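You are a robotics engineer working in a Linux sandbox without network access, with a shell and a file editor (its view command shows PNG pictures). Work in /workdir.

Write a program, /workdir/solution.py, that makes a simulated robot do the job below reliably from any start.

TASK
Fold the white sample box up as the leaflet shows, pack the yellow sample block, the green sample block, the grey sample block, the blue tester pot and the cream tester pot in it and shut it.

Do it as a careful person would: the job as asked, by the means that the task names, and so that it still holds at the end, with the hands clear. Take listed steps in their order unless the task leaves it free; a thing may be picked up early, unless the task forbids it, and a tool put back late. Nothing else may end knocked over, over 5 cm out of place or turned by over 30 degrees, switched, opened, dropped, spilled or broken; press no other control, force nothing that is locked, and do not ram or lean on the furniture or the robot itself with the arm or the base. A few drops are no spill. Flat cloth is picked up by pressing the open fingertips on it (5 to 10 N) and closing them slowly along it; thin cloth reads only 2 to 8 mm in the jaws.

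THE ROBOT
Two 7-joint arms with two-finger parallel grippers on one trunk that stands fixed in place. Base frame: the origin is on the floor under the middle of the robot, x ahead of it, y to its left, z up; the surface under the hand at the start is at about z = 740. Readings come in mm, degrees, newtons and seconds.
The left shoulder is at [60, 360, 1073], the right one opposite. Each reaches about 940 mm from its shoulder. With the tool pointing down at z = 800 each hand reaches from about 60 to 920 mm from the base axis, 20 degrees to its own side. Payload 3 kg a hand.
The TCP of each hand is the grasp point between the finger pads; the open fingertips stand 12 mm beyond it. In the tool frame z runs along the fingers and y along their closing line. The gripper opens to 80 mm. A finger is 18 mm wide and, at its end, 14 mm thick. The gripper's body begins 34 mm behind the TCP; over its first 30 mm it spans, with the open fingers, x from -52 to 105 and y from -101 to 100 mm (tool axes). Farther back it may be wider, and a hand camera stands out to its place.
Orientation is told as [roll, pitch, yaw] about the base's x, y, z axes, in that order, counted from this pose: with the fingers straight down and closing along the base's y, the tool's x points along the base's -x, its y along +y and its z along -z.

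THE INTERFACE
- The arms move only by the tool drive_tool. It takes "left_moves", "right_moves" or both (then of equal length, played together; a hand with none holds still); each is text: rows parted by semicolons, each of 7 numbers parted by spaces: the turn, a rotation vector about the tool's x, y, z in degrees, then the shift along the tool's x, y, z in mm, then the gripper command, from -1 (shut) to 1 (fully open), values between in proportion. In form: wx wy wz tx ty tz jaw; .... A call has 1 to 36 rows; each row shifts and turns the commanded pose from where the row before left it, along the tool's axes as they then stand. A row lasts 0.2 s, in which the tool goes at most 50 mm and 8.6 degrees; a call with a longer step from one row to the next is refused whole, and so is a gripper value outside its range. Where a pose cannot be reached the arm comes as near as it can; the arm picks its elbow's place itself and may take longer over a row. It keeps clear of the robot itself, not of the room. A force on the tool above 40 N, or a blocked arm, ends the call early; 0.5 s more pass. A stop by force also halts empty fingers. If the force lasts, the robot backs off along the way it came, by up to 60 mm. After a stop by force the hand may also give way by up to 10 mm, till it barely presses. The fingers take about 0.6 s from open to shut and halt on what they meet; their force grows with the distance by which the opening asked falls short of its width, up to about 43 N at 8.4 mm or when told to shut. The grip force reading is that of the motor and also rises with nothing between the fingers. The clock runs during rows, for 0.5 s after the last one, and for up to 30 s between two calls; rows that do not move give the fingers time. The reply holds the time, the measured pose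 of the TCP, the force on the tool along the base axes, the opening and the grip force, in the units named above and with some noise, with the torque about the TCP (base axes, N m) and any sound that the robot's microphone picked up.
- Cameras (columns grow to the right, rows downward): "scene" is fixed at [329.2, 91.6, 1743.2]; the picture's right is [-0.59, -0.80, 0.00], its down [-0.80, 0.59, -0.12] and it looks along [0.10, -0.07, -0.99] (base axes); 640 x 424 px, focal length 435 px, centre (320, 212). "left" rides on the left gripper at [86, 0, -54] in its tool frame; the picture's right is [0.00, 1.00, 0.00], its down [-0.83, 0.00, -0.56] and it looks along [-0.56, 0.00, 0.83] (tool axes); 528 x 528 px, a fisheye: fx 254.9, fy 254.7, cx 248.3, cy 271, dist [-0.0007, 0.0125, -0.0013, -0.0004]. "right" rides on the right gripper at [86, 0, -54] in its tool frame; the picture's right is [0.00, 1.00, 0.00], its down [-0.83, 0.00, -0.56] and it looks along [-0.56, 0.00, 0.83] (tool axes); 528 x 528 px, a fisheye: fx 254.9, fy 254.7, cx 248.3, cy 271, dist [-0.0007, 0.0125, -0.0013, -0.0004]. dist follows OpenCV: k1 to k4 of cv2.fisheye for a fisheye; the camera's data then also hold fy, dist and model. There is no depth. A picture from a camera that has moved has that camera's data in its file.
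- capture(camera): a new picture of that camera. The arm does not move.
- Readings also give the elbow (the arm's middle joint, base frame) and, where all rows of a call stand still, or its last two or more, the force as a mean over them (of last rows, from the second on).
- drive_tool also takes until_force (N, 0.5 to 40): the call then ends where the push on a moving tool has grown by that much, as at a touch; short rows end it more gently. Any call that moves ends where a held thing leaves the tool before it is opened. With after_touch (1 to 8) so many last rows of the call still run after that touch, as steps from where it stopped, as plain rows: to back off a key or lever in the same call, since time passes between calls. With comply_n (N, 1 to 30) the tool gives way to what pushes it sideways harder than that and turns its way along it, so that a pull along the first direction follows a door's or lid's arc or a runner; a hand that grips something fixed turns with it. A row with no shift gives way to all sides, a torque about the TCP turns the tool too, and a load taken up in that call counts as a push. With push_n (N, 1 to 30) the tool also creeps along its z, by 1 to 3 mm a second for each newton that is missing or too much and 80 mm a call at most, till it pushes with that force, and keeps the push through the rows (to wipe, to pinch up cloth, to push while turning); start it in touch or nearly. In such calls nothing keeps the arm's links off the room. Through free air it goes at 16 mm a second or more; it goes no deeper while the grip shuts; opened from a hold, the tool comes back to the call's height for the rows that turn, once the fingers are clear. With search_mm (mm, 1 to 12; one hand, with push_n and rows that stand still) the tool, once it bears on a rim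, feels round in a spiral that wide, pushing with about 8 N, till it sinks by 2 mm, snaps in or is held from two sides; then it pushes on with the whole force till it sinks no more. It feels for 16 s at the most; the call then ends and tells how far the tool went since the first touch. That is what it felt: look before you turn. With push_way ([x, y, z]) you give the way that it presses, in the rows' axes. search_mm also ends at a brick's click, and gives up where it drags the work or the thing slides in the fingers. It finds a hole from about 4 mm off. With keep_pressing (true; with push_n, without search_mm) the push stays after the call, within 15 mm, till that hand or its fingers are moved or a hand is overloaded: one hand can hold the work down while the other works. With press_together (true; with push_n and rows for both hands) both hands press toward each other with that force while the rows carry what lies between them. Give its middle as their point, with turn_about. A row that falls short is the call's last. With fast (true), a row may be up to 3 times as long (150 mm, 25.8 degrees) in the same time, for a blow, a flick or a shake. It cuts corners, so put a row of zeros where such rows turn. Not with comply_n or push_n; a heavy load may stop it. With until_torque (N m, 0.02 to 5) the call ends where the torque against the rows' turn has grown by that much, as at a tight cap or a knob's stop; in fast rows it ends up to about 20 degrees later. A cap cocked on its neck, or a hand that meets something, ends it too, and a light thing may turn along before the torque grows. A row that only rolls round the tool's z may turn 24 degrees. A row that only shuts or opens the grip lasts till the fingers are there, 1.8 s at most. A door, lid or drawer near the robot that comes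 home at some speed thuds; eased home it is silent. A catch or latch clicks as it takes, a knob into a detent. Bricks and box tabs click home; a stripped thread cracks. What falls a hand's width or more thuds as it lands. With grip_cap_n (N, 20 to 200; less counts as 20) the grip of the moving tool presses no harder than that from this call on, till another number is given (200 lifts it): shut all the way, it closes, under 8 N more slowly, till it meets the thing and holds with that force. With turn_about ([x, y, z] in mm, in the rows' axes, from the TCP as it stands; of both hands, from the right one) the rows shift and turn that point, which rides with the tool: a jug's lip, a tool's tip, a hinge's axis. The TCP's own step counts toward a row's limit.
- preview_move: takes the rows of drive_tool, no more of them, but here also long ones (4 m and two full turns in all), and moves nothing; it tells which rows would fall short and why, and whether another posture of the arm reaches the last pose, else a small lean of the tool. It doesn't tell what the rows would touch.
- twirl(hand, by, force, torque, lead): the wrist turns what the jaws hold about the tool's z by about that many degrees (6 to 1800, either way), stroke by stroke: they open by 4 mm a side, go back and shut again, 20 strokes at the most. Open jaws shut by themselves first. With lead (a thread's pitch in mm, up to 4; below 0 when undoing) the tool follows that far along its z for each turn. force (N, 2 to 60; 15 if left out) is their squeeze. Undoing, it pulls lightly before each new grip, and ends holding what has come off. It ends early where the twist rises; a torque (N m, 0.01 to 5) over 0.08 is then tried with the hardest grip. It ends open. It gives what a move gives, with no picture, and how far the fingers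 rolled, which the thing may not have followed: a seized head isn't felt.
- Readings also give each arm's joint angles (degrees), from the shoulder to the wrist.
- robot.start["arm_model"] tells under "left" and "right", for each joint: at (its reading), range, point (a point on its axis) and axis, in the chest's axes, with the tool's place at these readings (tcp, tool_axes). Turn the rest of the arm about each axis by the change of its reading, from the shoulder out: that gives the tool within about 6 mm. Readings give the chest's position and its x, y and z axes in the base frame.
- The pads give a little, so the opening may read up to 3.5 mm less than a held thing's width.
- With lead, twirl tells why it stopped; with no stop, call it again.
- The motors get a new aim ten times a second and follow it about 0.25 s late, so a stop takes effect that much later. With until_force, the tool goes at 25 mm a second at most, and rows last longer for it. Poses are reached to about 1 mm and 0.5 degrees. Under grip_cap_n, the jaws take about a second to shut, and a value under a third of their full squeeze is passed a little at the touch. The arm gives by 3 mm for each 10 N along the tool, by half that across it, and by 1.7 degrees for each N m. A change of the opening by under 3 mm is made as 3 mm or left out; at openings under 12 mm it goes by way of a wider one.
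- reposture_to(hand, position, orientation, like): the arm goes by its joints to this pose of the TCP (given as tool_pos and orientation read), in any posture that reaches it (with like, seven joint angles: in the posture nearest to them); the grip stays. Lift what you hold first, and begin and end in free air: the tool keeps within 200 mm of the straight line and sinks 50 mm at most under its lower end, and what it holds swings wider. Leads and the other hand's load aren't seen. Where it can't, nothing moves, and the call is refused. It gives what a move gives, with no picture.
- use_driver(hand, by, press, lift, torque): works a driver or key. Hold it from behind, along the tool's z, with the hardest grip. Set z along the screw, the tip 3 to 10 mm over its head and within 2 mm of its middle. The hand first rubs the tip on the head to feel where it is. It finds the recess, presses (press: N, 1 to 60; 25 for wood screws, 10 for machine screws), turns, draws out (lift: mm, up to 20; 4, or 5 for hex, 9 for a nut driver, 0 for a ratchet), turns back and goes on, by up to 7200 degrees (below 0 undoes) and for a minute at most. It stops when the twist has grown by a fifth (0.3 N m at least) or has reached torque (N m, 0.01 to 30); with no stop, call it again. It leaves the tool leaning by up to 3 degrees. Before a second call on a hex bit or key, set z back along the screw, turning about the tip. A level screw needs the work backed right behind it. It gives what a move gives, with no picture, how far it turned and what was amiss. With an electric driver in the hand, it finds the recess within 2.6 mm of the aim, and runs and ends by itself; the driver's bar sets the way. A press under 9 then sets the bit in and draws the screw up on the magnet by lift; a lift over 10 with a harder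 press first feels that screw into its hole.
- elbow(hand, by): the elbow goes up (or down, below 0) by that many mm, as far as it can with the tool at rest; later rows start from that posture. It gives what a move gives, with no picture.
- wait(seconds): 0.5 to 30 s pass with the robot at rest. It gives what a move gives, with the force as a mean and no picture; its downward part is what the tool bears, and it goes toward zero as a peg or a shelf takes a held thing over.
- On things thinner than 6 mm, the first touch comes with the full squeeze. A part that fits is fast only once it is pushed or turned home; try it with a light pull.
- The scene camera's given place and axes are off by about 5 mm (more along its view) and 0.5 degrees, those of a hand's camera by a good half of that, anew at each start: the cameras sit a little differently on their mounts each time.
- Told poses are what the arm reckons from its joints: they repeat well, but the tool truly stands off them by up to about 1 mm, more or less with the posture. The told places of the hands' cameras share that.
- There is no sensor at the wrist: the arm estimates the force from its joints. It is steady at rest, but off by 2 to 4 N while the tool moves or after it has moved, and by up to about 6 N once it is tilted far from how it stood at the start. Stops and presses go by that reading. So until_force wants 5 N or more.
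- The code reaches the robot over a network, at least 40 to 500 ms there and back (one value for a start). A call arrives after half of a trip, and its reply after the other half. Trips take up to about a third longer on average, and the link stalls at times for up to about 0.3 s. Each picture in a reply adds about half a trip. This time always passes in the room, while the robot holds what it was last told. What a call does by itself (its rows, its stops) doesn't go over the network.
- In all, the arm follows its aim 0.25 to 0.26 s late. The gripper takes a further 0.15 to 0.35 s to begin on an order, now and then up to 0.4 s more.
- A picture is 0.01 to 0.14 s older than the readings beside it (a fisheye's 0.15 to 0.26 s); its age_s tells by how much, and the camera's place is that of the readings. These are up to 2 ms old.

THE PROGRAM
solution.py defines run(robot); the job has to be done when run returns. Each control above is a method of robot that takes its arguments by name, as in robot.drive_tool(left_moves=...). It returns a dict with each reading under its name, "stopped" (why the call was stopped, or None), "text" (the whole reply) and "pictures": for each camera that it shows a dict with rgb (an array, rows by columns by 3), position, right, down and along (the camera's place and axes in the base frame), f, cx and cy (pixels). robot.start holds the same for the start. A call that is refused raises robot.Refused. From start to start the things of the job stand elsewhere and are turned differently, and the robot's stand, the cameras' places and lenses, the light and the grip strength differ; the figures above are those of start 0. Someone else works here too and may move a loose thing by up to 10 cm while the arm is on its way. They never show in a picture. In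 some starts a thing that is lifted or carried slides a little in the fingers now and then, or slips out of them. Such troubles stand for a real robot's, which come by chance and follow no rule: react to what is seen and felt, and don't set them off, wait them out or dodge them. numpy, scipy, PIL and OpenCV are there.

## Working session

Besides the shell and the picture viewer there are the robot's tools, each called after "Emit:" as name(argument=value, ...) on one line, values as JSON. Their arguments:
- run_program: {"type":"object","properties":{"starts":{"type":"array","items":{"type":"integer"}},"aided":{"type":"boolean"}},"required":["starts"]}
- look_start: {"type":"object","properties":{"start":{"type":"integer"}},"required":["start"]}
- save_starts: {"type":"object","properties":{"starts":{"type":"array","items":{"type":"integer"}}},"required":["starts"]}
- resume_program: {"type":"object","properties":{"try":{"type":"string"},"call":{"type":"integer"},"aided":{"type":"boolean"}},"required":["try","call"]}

Start 0 reads:
time_s: 0.0
left_tool_pos: [568.3, 350.2, 1066.5]
left_orientation: [0.0, 0.0, 0.0]
left_wrist_force: [0.0, 0.0, 0.0]
left_ft_torque: [0.0, 0.0, 0.0]
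left_gripper_width: 79.9
left_finger_force: 0.1
left_joint angles: [-2.7, -6.3, 3.8, 126.7, 0.5, 59.7, 0.8]
left_elbow: [107.0, 356.8, 1395.9]
right_tool_pos: [641.9, -188.3, 1031.6]
right_orientation: [0.0, 0.0, 0.0]
right_wrist_force: [0.0, 0.0, 0.0]
right_ft_torque: [0.0, 0.0, 0.0]
right_gripper_width: 79.9
right_finger_force: 0.1
right_joint angles: [12.4, 12.1, 4.3, 108.8, -1.0, 59.1, 17.1]
right_elbow: [202.0, -322.2, 1364.9]
chest position: [-0.1, 0.1, 1073.0]
chest axes: [[1.0, 0.0004, 0.0], [-0.0004, 1.0, 0.0], [0.0, 0.0, 1.0]]
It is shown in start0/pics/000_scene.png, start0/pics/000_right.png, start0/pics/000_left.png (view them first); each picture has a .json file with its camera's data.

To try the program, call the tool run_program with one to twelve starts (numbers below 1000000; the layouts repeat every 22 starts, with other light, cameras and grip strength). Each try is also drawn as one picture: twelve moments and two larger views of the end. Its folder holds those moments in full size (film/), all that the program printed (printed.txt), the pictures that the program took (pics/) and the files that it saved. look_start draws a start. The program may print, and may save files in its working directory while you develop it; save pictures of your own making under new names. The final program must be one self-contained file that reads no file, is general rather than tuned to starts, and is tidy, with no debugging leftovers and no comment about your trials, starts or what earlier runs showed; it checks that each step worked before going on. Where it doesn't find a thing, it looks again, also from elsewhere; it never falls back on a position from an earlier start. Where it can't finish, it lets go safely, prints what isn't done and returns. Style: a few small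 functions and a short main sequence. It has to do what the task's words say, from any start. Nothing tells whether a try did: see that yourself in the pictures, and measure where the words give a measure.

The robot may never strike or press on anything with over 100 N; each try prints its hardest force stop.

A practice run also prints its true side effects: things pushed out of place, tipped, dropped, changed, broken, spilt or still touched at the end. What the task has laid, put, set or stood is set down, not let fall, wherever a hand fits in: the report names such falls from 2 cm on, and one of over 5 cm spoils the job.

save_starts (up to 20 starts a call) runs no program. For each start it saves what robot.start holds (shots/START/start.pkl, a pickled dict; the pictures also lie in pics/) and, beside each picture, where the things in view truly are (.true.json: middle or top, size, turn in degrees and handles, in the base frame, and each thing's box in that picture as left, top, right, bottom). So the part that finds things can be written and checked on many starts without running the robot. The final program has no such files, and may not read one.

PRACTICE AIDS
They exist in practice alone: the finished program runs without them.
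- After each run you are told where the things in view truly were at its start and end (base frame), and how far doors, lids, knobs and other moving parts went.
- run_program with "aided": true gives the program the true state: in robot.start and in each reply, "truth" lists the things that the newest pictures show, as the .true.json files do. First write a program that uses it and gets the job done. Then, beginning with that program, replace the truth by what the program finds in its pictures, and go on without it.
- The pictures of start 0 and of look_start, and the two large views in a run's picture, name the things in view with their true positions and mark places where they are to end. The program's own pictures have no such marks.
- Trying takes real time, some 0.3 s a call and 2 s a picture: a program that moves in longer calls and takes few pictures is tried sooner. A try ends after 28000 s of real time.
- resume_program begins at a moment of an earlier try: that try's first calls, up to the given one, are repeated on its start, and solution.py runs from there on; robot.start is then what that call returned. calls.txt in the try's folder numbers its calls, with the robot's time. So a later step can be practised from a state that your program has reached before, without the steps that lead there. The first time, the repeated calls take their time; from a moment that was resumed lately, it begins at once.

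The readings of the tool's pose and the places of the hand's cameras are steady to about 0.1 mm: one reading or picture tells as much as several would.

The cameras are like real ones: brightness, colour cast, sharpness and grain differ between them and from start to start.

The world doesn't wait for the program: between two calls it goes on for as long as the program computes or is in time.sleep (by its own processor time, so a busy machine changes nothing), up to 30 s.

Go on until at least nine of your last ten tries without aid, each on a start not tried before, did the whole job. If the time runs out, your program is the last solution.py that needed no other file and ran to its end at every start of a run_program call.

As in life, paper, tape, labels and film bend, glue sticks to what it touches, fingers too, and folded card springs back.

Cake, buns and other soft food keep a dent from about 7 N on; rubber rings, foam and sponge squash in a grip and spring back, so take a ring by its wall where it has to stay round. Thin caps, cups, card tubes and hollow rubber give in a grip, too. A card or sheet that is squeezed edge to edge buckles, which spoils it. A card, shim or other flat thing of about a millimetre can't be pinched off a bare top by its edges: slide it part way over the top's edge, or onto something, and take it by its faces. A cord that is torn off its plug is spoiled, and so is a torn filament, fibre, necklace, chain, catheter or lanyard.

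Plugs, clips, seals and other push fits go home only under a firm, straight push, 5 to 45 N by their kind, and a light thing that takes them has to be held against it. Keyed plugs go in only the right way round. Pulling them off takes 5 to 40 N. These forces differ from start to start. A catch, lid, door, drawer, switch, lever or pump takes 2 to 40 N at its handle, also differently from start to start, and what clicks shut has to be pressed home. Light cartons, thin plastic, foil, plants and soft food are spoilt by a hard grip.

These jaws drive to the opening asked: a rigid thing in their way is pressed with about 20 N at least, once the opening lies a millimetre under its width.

```bash
cd /workdir; ls -laR . | head -50; cat start0/pics/*.json
```

```text
.:
total 16
drwxr-xr-x  4 agent agent 4096 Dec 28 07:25 .
drwxr-xr-x 22 root  root  4096 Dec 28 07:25 ..
drwxr-xr-x  2 agent agent 4096 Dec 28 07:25 pics
drwxr-xr-x  3 agent agent 4096 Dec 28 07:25 start0

./pics:
total 8
drwxr-xr-x 2 agent agent 4096 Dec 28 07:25 .
drwxr-xr-x 4 agent agent 4096 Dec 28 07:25 ..

./start0:
total 12
drwxr-xr-x 3 agent agent 4096 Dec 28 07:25 .
drwxr-xr-x 4 agent agent 4096 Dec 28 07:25 ..
drwxr-xr-x 2 agent agent 4096 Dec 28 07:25 pics

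./start0/pics:
total 1196
drwxr-xr-x 2 agent agent   4096 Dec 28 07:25 .
drwxr-xr-x 3 agent agent   4096 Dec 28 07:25 ..
-rw-r--r-- 1 agent agent    272 Jan  1  1970 000_left.json
-rw-r--r-- 1 agent agent 405877 Jan  1  1970 000_left.png
-rw-r--r-- 1 agent agent    269 Jan  1  1970 000_right.json
-rw-r--r-- 1 agent agent 388716 Jan  1  1970 000_right.png
-rw-r--r-- 1 agent agent    194 Jan  1  1970 000_scene.json
-rw-r--r-- 1 agent agent 403040 Jan  1  1970 000_scene.png
{"position": [481.7, 349.9, 1120.4], "right": [-0.0012, 1.0, -0.0002], "down": [0.8268, 0.0011, 0.5625], "along": [0.5625, 0.0005, -0.8268], "f": 254.9, "cx": 248.3, "cy": 271.0, "fy": 254.7, "dist": [-0.0007, 0.0125, -0.0013, -0.0004], "model": "fisheye", "age_s": 0.186}{"position": [556.1, -187.9, 1084.8], "right": [-0.0009, 1.0, 0.0], "down": [0.8266, 0.0006, 0.5627], "along": [0.5627, 0.0006, -0.8266], "f": 254.9, "cx": 248.3, "cy": 271.0, "fy": 254.7, "dist": [-0.0007, 0.0125, -0.0013, -0.0004], "model": "fisheye", "age_s": 0.178}{"position": [329.2, 91.6, 1743.2], "right": [-0.595, -0.8037, 0.0], "down": [-0.7975, 0.5904, -0.1243], "along": [0.0999, -0.074, -0.9922], "f": 435.1, "cx": 320.0, "cy": 212.0, "age_s": 0.071}
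```

View /workdir/start0/pics/000_scene.png

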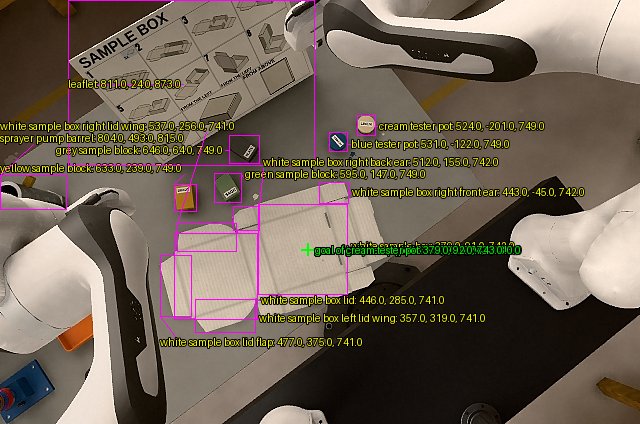

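View /workdir/start0/pics/000_right.png

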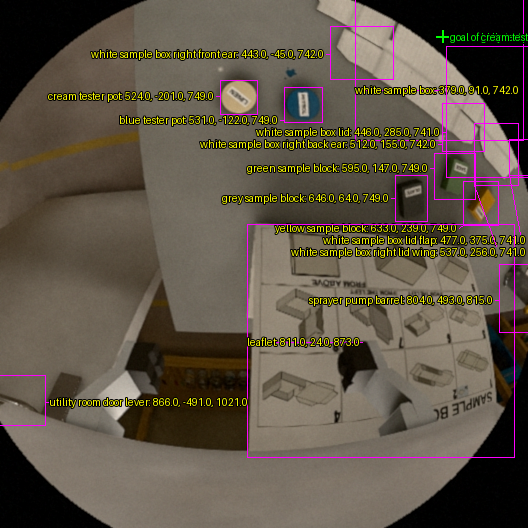

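View /workdir/start0/pics/000_left.png

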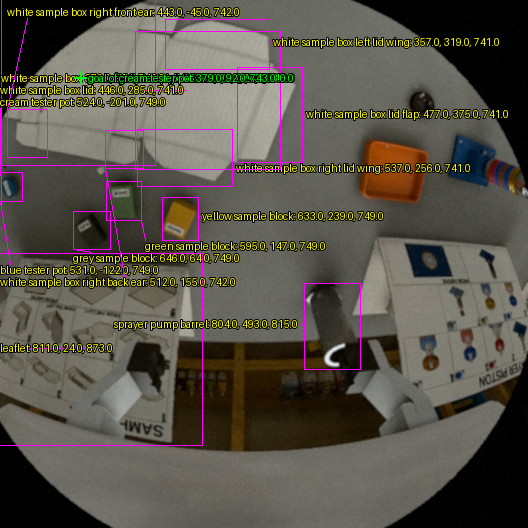

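Emit:
save_starts(starts=[0,1,2,3,4,5,6,7,8,9,10,11,12,13,14,15,16,17,18,19])

```text
shots/0: start.pkl, pics/000_scene.true.json, pics/000_right.true.json, pics/000_left.true.json
shots/1: start.pkl, pics/000_scene.true.json, pics/000_right.true.json, pics/000_left.true.json
shots/2: start.pkl, pics/000_scene.true.json, pics/000_right.true.json, pics/000_left.true.json
shots/3: start.pkl, pics/000_scene.true.json, pics/000_right.true.json, pics/000_left.true.json
shots/4: start.pkl, pics/000_scene.true.json, pics/000_right.true.json, pics/000_left.true.json
shots/5: start.pkl, pics/000_scene.true.json, pics/000_right.true.json, pics/000_left.true.json
shots/6: start.pkl, pics/000_scene.true.json, pics/000_right.true.json, pics/000_left.true.json
shots/7: start.pkl, pics/000_scene.true.json, pics/000_right.true.json, pics/000_left.true.json
shots/8: start.pkl, pics/000_scene.true.json, pics/000_right.true.json, pics/000_left.true.json
shots/9: start.pkl, pics/000_scene.true.json, pics/000_right.true.json, pics/000_left.true.json
shots/10: start.pkl, pics/000_scene.true.json, pics/000_right.true.json, pics/000_left.true.json
shots/11: start.pkl, pics/000_scene.true.json, pics/000_right.true.json, pics/000_left.true.json
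shots/12: start.pkl, pics/000_scene.true.json, pics/000_right.true.json, pics/000_left.true.json
shots/13: start.pkl, pics/000_scene.true.json, pics/000_right.true.json, pics/000_left.true.json
shots/14: start.pkl, pics/000_scene.true.json, pics/000_right.true.json, pics/000_left.true.json
shots/15: start.pkl, pics/000_scene.true.json, pics/000_right.true.json, pics/000_left.true.json
shots/16: start.pkl, pics/000_scene.true.json, pics/000_right.true.json, pics/000_left.true.json
shots/17: start.pkl, pics/000_scene.true.json, pics/000_right.true.json, pics/000_left.true.json
shots/18: start.pkl, pics/000_scene.true.json, pics/000_right.true.json, pics/000_left.true.json
shots/19: start.pkl, pics/000_scene.true.json, pics/000_right.true.json, pics/000_left.true.json
```

```bash
cd /workdir; ls -R shots | head -40; nproc; free -g; python3 -c "import cv2, scipy, numpy; print(cv2.__version__, scipy.__version__, numpy.__version__)"; pip list 2>/dev/null
```

```text
shots:
0
1
10
11
12
13
14
15
16
17
18
19
2
3
4
5
6
7
8
9

shots/0:
pics
start.pkl

shots/0/pics:
000_left.json
000_left.png
000_left.true.json
000_right.json
000_right.png
000_right.true.json
000_scene.json
000_scene.png
000_scene.true.json

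shots/1:
pics
start.pkl
2
               total        used        free      shared  buff/cache   available
Mem:               3           0           3           0           0           3
Swap:              0           0           0
4.12.0 1.16.1 2.3.5
```

```bash
cd /workdir; cat shots/0/pics/000_scene.true.json; echo; cat shots/0/pics/000_left.true.json; echo; python3 -c "
import pickle
d=pickle.load(open('shots/0/start.pkl','rb'))
for k,v in d.items():
    if k=='pictures':
        for c,p in v.items(): print(c,{a:(b if a!='rgb' else b.shape) for a,b in p.items()})
    else: print(k,':',v)
"
```

```text
{"time_s": 0.0, "things": [{"name": "white sample box", "centre": [379.0, 91.0, 742.0], "size": [163.0, 163.0, 3.0], "yaw": -19.0, "tilt": 0, "foot_top_z": [740.0, 743.0], "box": [258, 204, 347, 294]}, {"name": "yellow sample block", "centre": [633.0, 239.0, 749.0], "size": [40.0, 55.0, 18.0], "yaw": 62.0, "tilt": 0, "foot_top_z": [740.0, 758.0], "box": [174, 184, 196, 211]}, {"name": "white sample box inside", "top": [379.0, 92.0, 743.0], "size": [136.0, 126.0], "yaw": -19.0}, {"name": "green sample block", "centre": [595.0, 147.0, 749.0], "size": [40.0, 55.0, 18.0], "yaw": -93.0, "tilt": 0, "foot_top_z": [740.0, 758.0], "box": [214, 173, 241, 202]}, {"name": "grey sample block", "centre": [646.0, 64.0, 749.0], "size": [40.0, 55.0, 18.0], "yaw": -69.0, "tilt": 0, "foot_top_z": [740.0, 758.0], "box": [229, 135, 259, 163]}, {"name": "blue tester pot", "centre": [531.0, -122.0, 749.0], "size": [42.0, 42.0, 19.0], "yaw": 6.0, "tilt": 0, "foot_top_z": [740.0, 759.0], "box": [329, 132, 347, 151]}, {"name": "cream tester pot", "centre": [524.0, -201.0, 749.0], "size": [42.0, 42.0, 19.0], "yaw": -131.0, "tilt": 0, "foot_top_z": [740.0, 759.0], "box": [357, 115, 375, 135]},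 {"name": "white sample box lid flap", "centre": [477.0, 375.0, 741.0], "handles": [[481.0, 386.0, 741.0]], "moves": "turns", "axis": [0.94, -0.33, 0.0], "pivot": [471.0, 357.0, 741.0], "now": -0.0, "shut_open": [90.0, 0.0], "box": [160, 255, 191, 316]}, {"name": "leaflet", "centre": [811.0, 24.0, 873.0], "size": [420.0, 193.0, 265.0], "yaw": -94.0, "tilt": 0, "foot_top_z": [740.0, 1005.0], "box": [68, 0, 314, 165]}, {"name": "white sample box right lid wing", "centre": [537.0, 256.0, 741.0], "handles": [[553.0, 262.0, 741.0]], "moves": "turns", "axis": [-0.33, -0.94, 0.0], "pivot": [519.0, 260.0, 741.0], "now": 0.0, "shut_open": [90.0, 0.0], "box": [177, 223, 236, 251]}, {"name": "white sample box lid", "centre": [446.0, 285.0, 741.0], "moves": "turns", "axis": [0.94, -0.33, 0.0], "pivot": [421.0, 212.0, 741.0], "now": 0.1, "shut_open": [90.0, 0.0], "box": [174, 233, 257, 319]}, {"name": "utility room door lever", "centre": [866.0, -491.0, 1021.0], "handles": [[943.0, -524.0, 1022.0]], "moves": "turns", "axis": [1.0, -0.03, 0.0], "pivot": [887.0, -452.0, 1020.0], "now": -0.0, "shut_open": [0.0, 40.0]}, {"name": "white sample box right front ear", "centre": [443.0, -45.0, 742.0], "handles": [[432.0, -65.0, 742.0]], "moves": "turns", "axis": [-0.94, 0.33, 0.0], "pivot": [453.0, -18.0, 742.0], "now": 0.0, "shut_open": [90.0, 0.0], "box": [319, 182, 348, 203]}, {"name": "sprayer pump barrel", "centre": [804.0, 493.0, 815.0], "size": [88.0, 72.0, 150.0], "yaw": -60.0, "tilt": 0, "foot_top_z": [740.0, 890.0], "box": [0, 175, 66, 209]}, {"name": "white sample box right back ear", "centre": [512.0, 155.0, 742.0], "handles": [[515.0, 176.0, 742.0]], "moves": "turns", "axis": [0.94, -0.33, 0.0], "pivot": [504.0, 130.0, 742.0], "now": -0.0, "shut_open": [90.0, 0.0], "box": [233, 206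, 259, 230]}, {"name": "white sample box left lid wing", "centre": [357.0, 319.0, 741.0], "handles": [[349.0, 333.0, 741.0]], "moves": "turns", "axis": [0.33, 0.94, 0.0], "pivot": [373.0, 310.0, 741.0], "now": 0.0, "shut_open": [90.0, 0.0], "box": [195, 299, 255, 332]}]}
{"time_s": 0.0, "things": [{"name": "white sample box", "centre": [379.0, 91.0, 742.0], "size": [163.0, 163.0, 3.0], "yaw": -19.0, "tilt": 0, "foot_top_z": [740.0, 743.0], "box": [1, -3, 155, 165]}, {"name": "yellow sample block", "centre": [633.0, 239.0, 749.0], "size": [40.0, 55.0, 18.0], "yaw": 62.0, "tilt": 0, "foot_top_z": [740.0, 758.0], "box": [162, 197, 198, 240]}, {"name": "white sample box inside", "top": [379.0, 92.0, 743.0], "size": [136.0, 126.0], "yaw": -19.0}, {"name": "green sample block", "centre": [595.0, 147.0, 749.0], "size": [40.0, 55.0, 18.0], "yaw": -93.0, "tilt": 0, "foot_top_z": [740.0, 758.0], "box": [106, 181, 141, 220]}, {"name": "grey sample block", "centre": [646.0, 64.0, 749.0], "size": [40.0, 55.0, 18.0], "yaw": -69.0, "tilt": 0, "foot_top_z": [740.0, 758.0], "box": [73, 211, 110, 249]}, {"name": "blue tester pot", "centre": [531.0, -122.0, 749.0], "size": [42.0, 42.0, 19.0], "yaw": 6.0, "tilt": 0, "foot_top_z": [740.0, 759.0], "box": [-2, 172, 22, 201]}, {"name": "cream tester pot", "centre": [524.0, -201.0, 749.0], "size": [42.0, 42.0, 19.0], "yaw": -131.0, "tilt": 0, "foot_top_z": [740.0, 759.0], "box": [-21, 175, 1, 204]}, {"name": "white sample box lid flap", "centre": [477.0, 375.0, 741.0], "handles": [[481.0, 386.0, 741.0]], "moves": "turns", "axis": [0.94, -0.33, 0.0], "pivot": [471.0, 357.0, 741.0], "now": -0.0, "shut_open": [90.0, 0.0], "box": [237, 67, 302, 162]}, {"name": "leaflet", "centre": [811.0, 24.0, 873.0], "size": [420.0, 193.0, 265.0], "yaw": -94.0, "tilt":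 0, "foot_top_z": [740.0, 1005.0], "box": [-25, 253, 202, 445]}, {"name": "white sample box right lid wing", "centre": [537.0, 256.0, 741.0], "handles": [[553.0, 262.0, 741.0]], "moves": "turns", "axis": [-0.33, -0.94, 0.0], "pivot": [519.0, 260.0, 741.0], "now": 0.0, "shut_open": [90.0, 0.0], "box": [137, 129, 232, 186]}, {"name": "white sample box lid", "centre": [446.0, 285.0, 741.0], "moves": "turns", "axis": [0.94, -0.33, 0.0], "pivot": [421.0, 212.0, 741.0], "now": 0.1, "shut_open": [90.0, 0.0], "box": [135, 31, 280, 169]}, {"name": "utility room door lever", "centre": [866.0, -491.0, 1021.0], "handles": [[943.0, -524.0, 1022.0]], "moves": "turns", "axis": [1.0, -0.03, 0.0], "pivot": [887.0, -452.0, 1020.0], "now": -0.0, "shut_open": [0.0, 40.0]}, {"name": "white sample box right front ear", "centre": [443.0, -45.0, 742.0], "handles": [[432.0, -65.0, 742.0]], "moves": "turns", "axis": [-0.94, 0.33, 0.0], "pivot": [453.0, -18.0, 742.0], "now": 0.0, "shut_open": [90.0, 0.0], "box": [7, 109, 47, 157]}, {"name": "sprayer pump barrel", "centre": [804.0, 493.0, 815.0], "size": [88.0, 72.0, 150.0], "yaw": -60.0, "tilt": 0, "foot_top_z": [740.0, 890.0], "box": [304, 283, 360, 369]}, {"name": "white sample box right back ear", "centre": [512.0, 155.0, 742.0], "handles": [[515.0, 176.0, 742.0]], "moves": "turns", "axis": [0.94, -0.33, 0.0], "pivot": [504.0, 130.0, 742.0], "now": -0.0, "shut_open": [90.0, 0.0], "box": [105, 130, 143, 168]}, {"name": "white sample box left lid wing", "centre": [357.0, 319.0, 741.0], "handles": [[349.0, 333.0, 741.0]], "moves": "turns", "axis": [0.33, 0.94, 0.0], "pivot": [373.0, 310.0, 741.0], "now": 0.0, "shut_open": [90.0, 0.0], "box": [165, 19, 269, 69]}]}
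stopped : None
text : time_s: 0.0
left_tool_pos: [568.3, 350.2, 1066.5]
left_orientation: [0.0, 0.0, 0.0]
left_wrist_force: [0.0, 0.0, 0.0]
left_ft_torque: [0.0, 0.0, 0.0]
left_gripper_width: 79.9
left_finger_force: 0.1
left_joint angles: [-2.7, -6.3, 3.8, 126.7, 0.5, 59.7, 0.8]
left_elbow: [107.0, 356.8, 1395.9]
right_tool_pos: [641.9, -188.3, 1031.6]
right_orientation: [0.0, 0.0, 0.0]
right_wrist_force: [0.0, 0.0, 0.0]
right_ft_torque: [0.0, 0.0, 0.0]
right_gripper_width: 79.9
right_finger_force: 0.1
right_joint angles: [12.4, 12.1, 4.3, 108.8, -1.0, 59.1, 17.1]
right_elbow: [202.0, -322.2, 1364.9]
chest position: [-0.1, 0.1, 1073.0]
chest axes: [[1.0, 0.0004, 0.0], [-0.0004, 1.0, 0.0], [0.0, 0.0, 1.0]]
time_s : 0.0
left_tool_pos : [568.3, 350.2, 1066.5]
left_orientation : [0.0, 0.0, 0.0]
left_wrist_force : [0.0, 0.0, 0.0]
left_ft_torque : [0.0, 0.0, 0.0]
left_gripper_width : 79.9
left_finger_force : 0.1
left_joint angles : [-2.7, -6.3, 3.8, 126.7, 0.5, 59.7, 0.8]
left_elbow : [107.0, 356.8, 1395.9]
right_tool_pos : [641.9, -188.3, 1031.6]
right_orientation : [0.0, 0.0, 0.0]
right_wrist_force : [0.0, 0.0, 0.0]
right_ft_torque : [0.0, 0.0, 0.0]
right_gripper_width : 79.9
right_finger_force : 0.1
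right_joint angles : [12.4, 12.1, 4.3, 108.8, -1.0, 59.1, 17.1]
right_elbow : [202.0, -322.2, 1364.9]
chest position : [-0.1, 0.1, 1073.0]
chest axes : [[1.0, 0.0004, 0.0], [-0.0004, 1.0, 0.0], [0.0, 0.0, 1.0]]
scene {'position': array([ 329.2,   91.6, 1743.2]), 'right': array([-0.595 , -0.8037,  0.    ]), 'down': array([-0.7975,  0.5904, -0.1243]), 'along': array([ 0.0999, -0.074 , -0.9922]), 'f': 435.1, 'cx': 320.0, 'cy': 212.0, 'age_s': 0.071, 'rgb': (424, 640, 3)}
right {'position': array([ 556.1, -187.9, 1084.8]), 'right': array([-9.e-04,  1.e+00,  0.e+00]), 'down': array([8.266e-01, 6.000e-04, 5.627e-01]), 'along': array([ 5.627e-01,  6.000e-04, -8.266e-01]), 'f': 254.9, 'cx': 248.3, 'cy': 271.0, 'fy': 254.7, 'dist': array([-0.0007,  0.0125, -0.0013, -0.0004]), 'model': 'fisheye', 'age_s': 0.178, 'rgb': (528, 528, 3)}
left {'position': array([ 481.7,  349.9, 1120.4]), 'right': array([-1.2e-03,  1.0e+00, -2.0e-04]), 'down': array([0.8268, 0.0011, 0.5625]), 'along': array([ 5.625e-01,  5.000e-04, -8.268e-01]), 'f': 254.9, 'cx': 248.3, 'cy': 271.0, 'fy': 254.7, 'dist': array([-0.0007,  0.0125, -0.0013, -0.0004]), 'model': 'fisheye', 'age_s': 0.186, 'rgb': (528, 528, 3)}
arm_model : {'left': {'at': [-2.73, -6.34, 3.76, 126.65, 0.48, 59.67, 0.78], 'range': [[-164.0, 164.0], [-99.0, 99.0], [-164.0, 164.0], [6.0, 174.0], [-164.0, 164.0], [-33.0, 179.0], [-209.0, 119.0]], 'point': [[60.0, 360.0, 0.0], [60.0, 360.0, 0.0], [25.1, 358.3, 314.1], [107.1, 356.8, 323.2], [480.2, 351.1, 200.5], [480.2, 351.1, 200.5], [568.2, 349.9, 93.5]], 'axis': [[0.0, 0.0, -1.0], [-0.0476, 0.9989, 0.0], [0.1104, 0.0053, -0.9939], [0.0177, 0.9998, 0.0072], [-0.8631, 0.0116, 0.5049], [0.0135, 0.9999, 0.0], [-0.0001, 0.0, 1.0]], 'slides': [False, False, False, False, False, False, False], 'tcp':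 [568.2, 349.9, -6.5], 'tool_axes': [[-1.0, -0.0001, -0.0001], [-0.0001, 1.0, 0.0], [0.0001, 0.0, -1.0]]}, 'right': {'at': [12.39, 12.09, 4.28, 108.84, -1.02, 59.08, 17.11], 'range': [[-164.0, 164.0], [-99.0, 99.0], [-164.0, 164.0], [6.0, 174.0], [-164.0, 164.0], [-33.0, 179.0], [-209.0, 119.0]], 'point': [[60.0, -360.0, 0.0], [60.0, -360.0, 0.0], [124.6, -345.8, 309.0], [201.9, -322.5, 291.8], [557.7, -214.5, 165.4], [557.7, -214.5, 165.4], [641.9, -188.6, 58.5]], 'axis': [[0.0, 0.0, 1.0], [-0.2146, 0.9767, 0.0], [0.2045, 0.0449, 0.9778], [-0.2853, 0.9583, 0.0156], [0.8202, 0.2525, -0.5134], [-0.2941, 0.9558, 0.0004], [0.0003, 0.0005, -1.0]], 'slides': [False, False, False, False, False, False, False], 'tcp': [641.9, -188.5, -41.5], 'tool_axes': [[-1.0, 0.0002, -0.0003], [0.0002, 1.0, 0.0005], [0.0003, 0.0005, -1.0]]}}
```

```bash
cd /workdir; mkdir -p v; python3 -c "
import cv2, pickle, numpy as np
d=pickle.load(open('shots/0/start.pkl','rb'))
im=d['pictures']['scene']['rgb'][:,:,::-1]
cv2.imwrite('v/s0.png',cv2.resize(im,None,fx=2.5,fy=2.5,interpolation=cv2.INTER_CUBIC))
ims=[]
for s in range(20):
    d=pickle.load(open(f'shots/{s}/start.pkl','rb'))
    im=d['pictures']['scene']['rgb'][:,:,::-1].copy()
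    cv2.putText(im,str(s),(5,25),0,0.9,(0,0,255),2)
    ims.append(im)
for k in range(0,20,6):
    g=ims[k:k+6]
    while len(g)<6: g.append(np.zeros_like(ims[0]))
    cv2.imwrite(f'v/all{k}.png',np.vstack([np.hstack(g[:3]),np.hstack(g[3:])]))
"
```

```text
(no output)
```

View /workdir/v/s0.png

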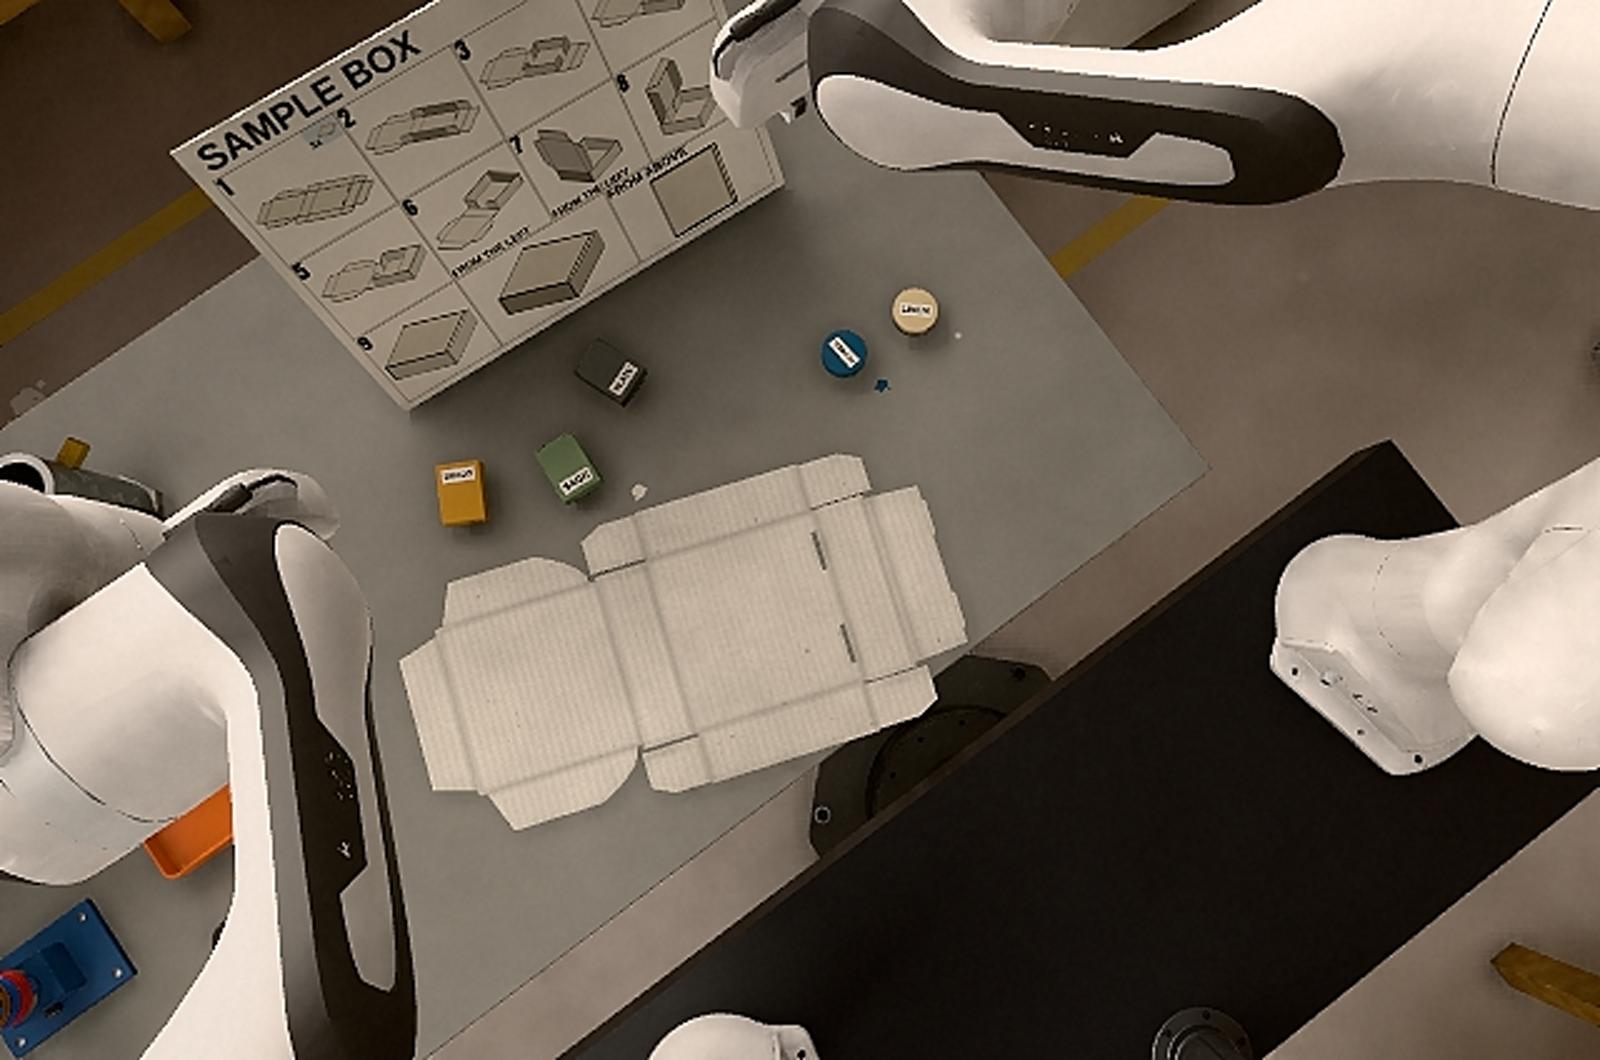

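View /workdir/v/all0.png

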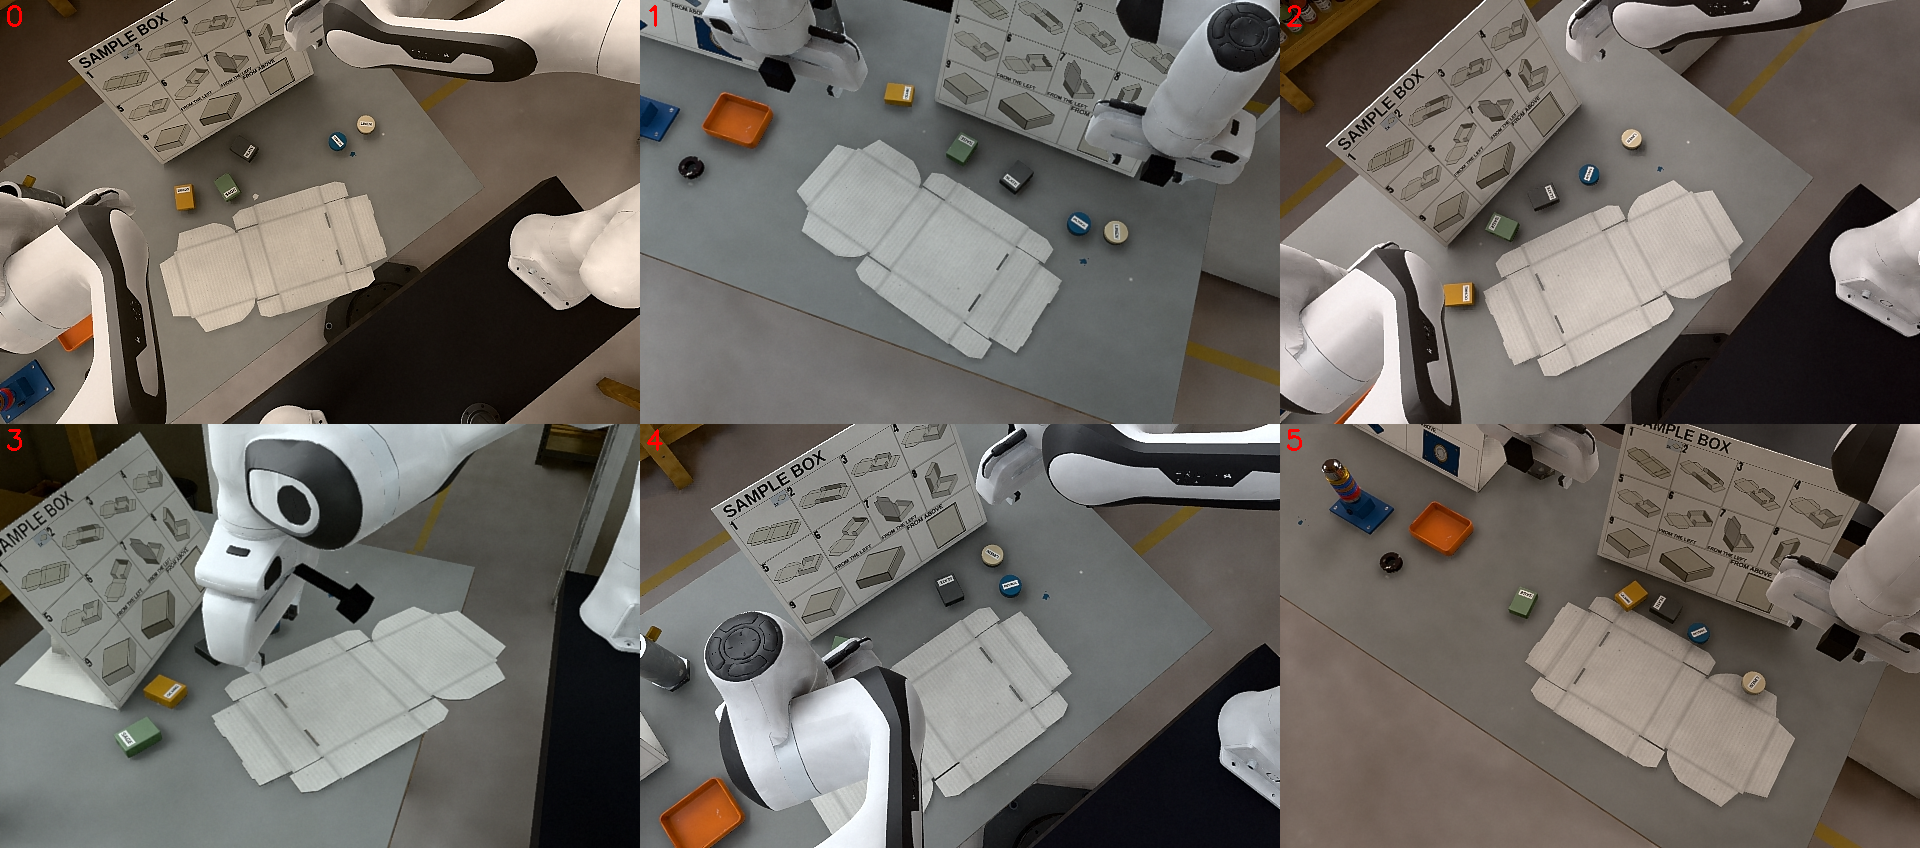

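View /workdir/v/all6.png

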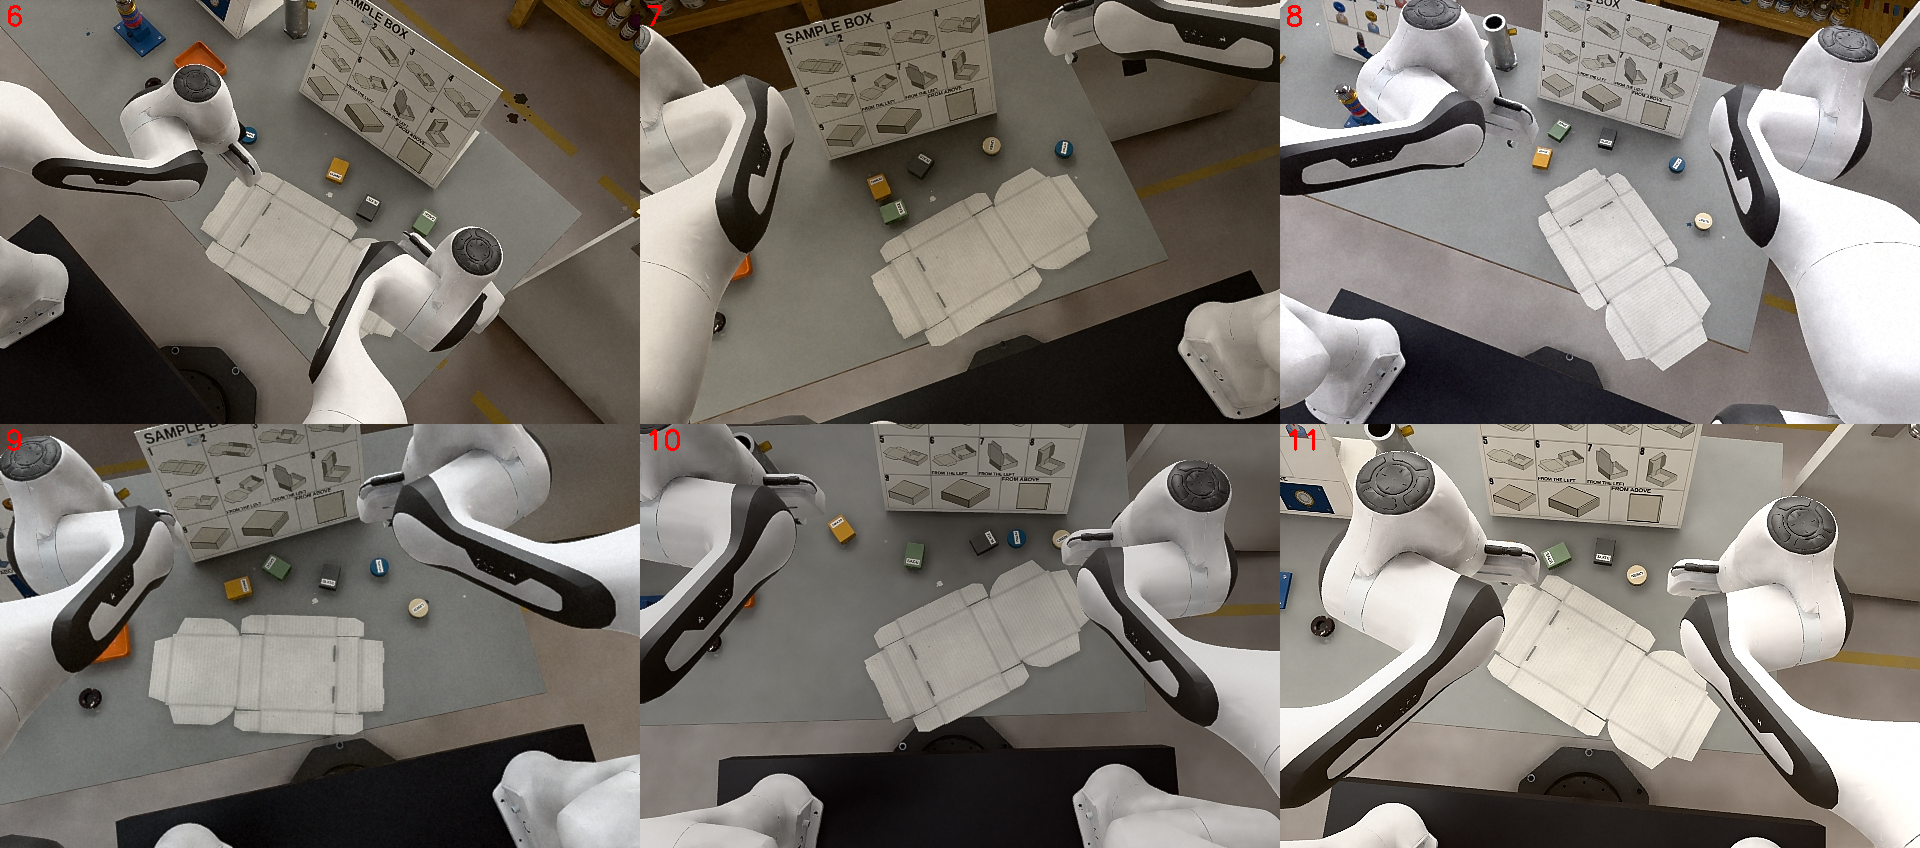

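View /workdir/v/all12.png

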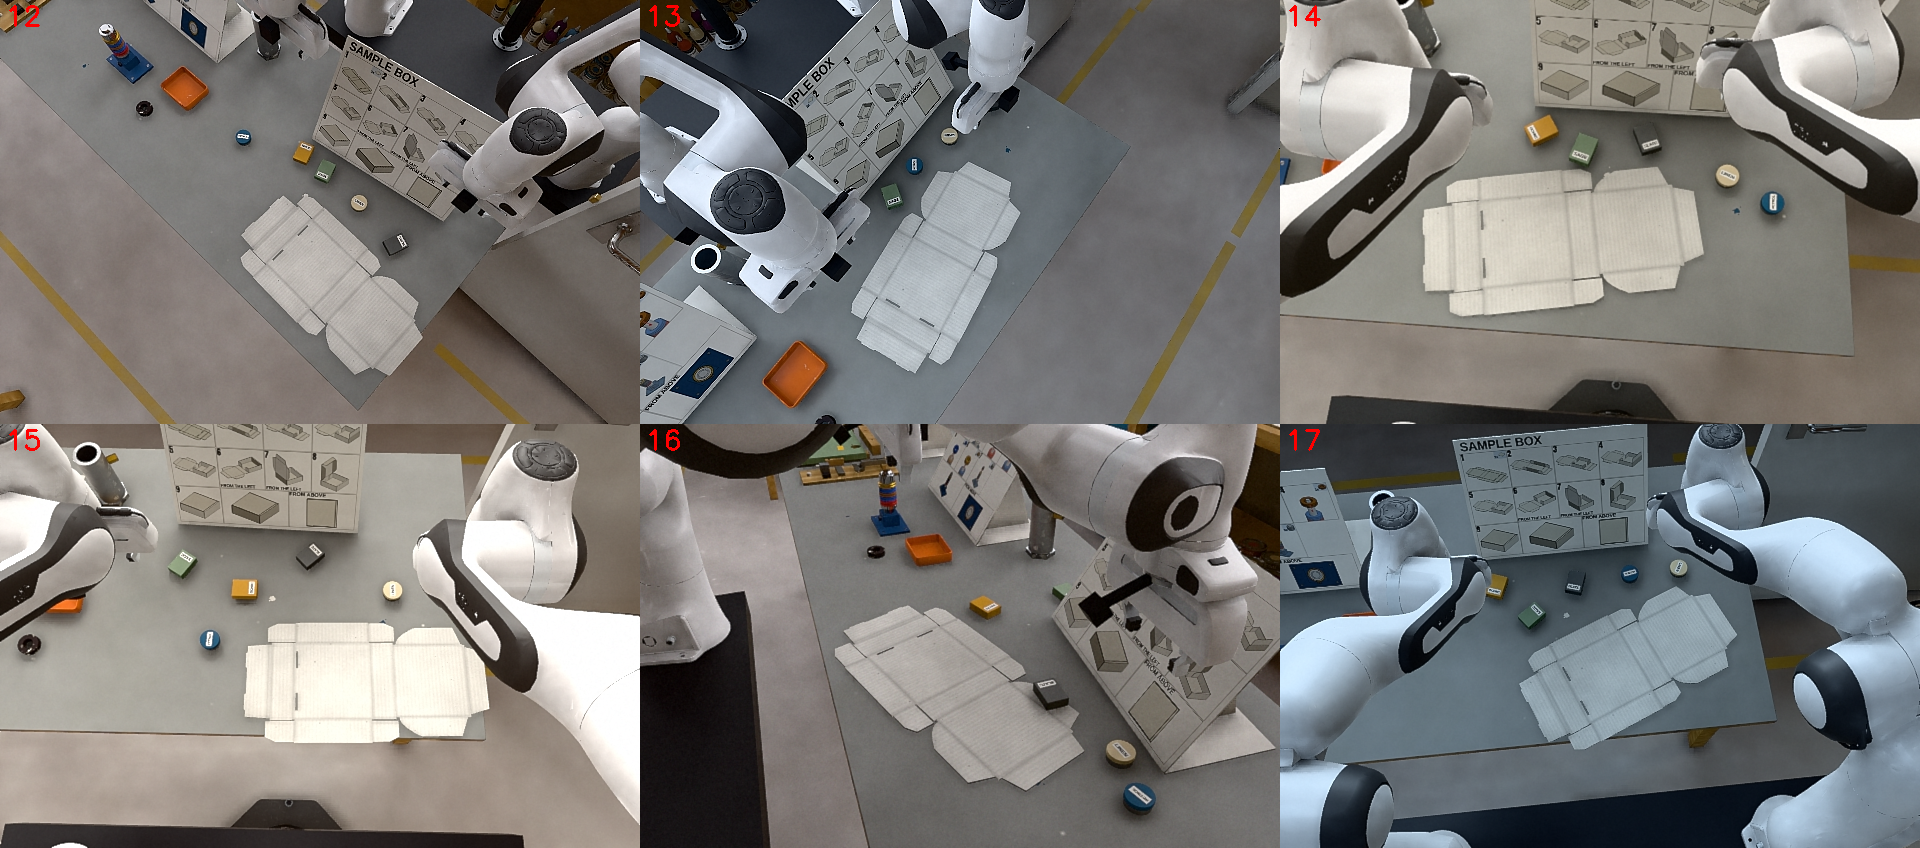

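Emit:
save_starts(starts=[20,21,22,23,24,25,26,27,28,29,30,31,32,33,34,35,36,37,38,39])

```text
shots/20: start.pkl, pics/000_scene.true.json, pics/000_right.true.json, pics/000_left.true.json
shots/21: start.pkl, pics/000_scene.true.json, pics/000_right.true.json, pics/000_left.true.json
shots/22: start.pkl, pics/000_scene.true.json, pics/000_right.true.json, pics/000_left.true.json
shots/23: start.pkl, pics/000_scene.true.json, pics/000_right.true.json, pics/000_left.true.json
shots/24: start.pkl, pics/000_scene.true.json, pics/000_right.true.json, pics/000_left.true.json
shots/25: start.pkl, pics/000_scene.true.json, pics/000_right.true.json, pics/000_left.true.json
shots/26: start.pkl, pics/000_scene.true.json, pics/000_right.true.json, pics/000_left.true.json
shots/27: start.pkl, pics/000_scene.true.json, pics/000_right.true.json, pics/000_left.true.json
shots/28: start.pkl, pics/000_scene.true.json, pics/000_right.true.json, pics/000_left.true.json
shots/29: start.pkl, pics/000_scene.true.json, pics/000_right.true.json, pics/000_left.true.json
shots/30: start.pkl, pics/000_scene.true.json, pics/000_right.true.json, pics/000_left.true.json
shots/31: start.pkl, pics/000_scene.true.json, pics/000_right.true.json, pics/000_left.true.json
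shots/32: start.pkl, pics/000_scene.true.json, pics/000_right.true.json, pics/000_left.true.json
shots/33: start.pkl, pics/000_scene.true.json, pics/000_right.true.json, pics/000_left.true.json
shots/34: start.pkl, pics/000_scene.true.json, pics/000_right.true.json, pics/000_left.true.json
shots/35: start.pkl, pics/000_scene.true.json, pics/000_right.true.json, pics/000_left.true.json
shots/36: start.pkl, pics/000_scene.true.json, pics/000_right.true.json, pics/000_left.true.json
shots/37: start.pkl, pics/000_scene.true.json, pics/000_right.true.json, pics/000_left.true.json
shots/38: start.pkl, pics/000_scene.true.json, pics/000_right.true.json, pics/000_left.true.json
shots/39: start.pkl, pics/000_scene.true.json, pics/000_right.true.json, pics/000_left.true.json
```

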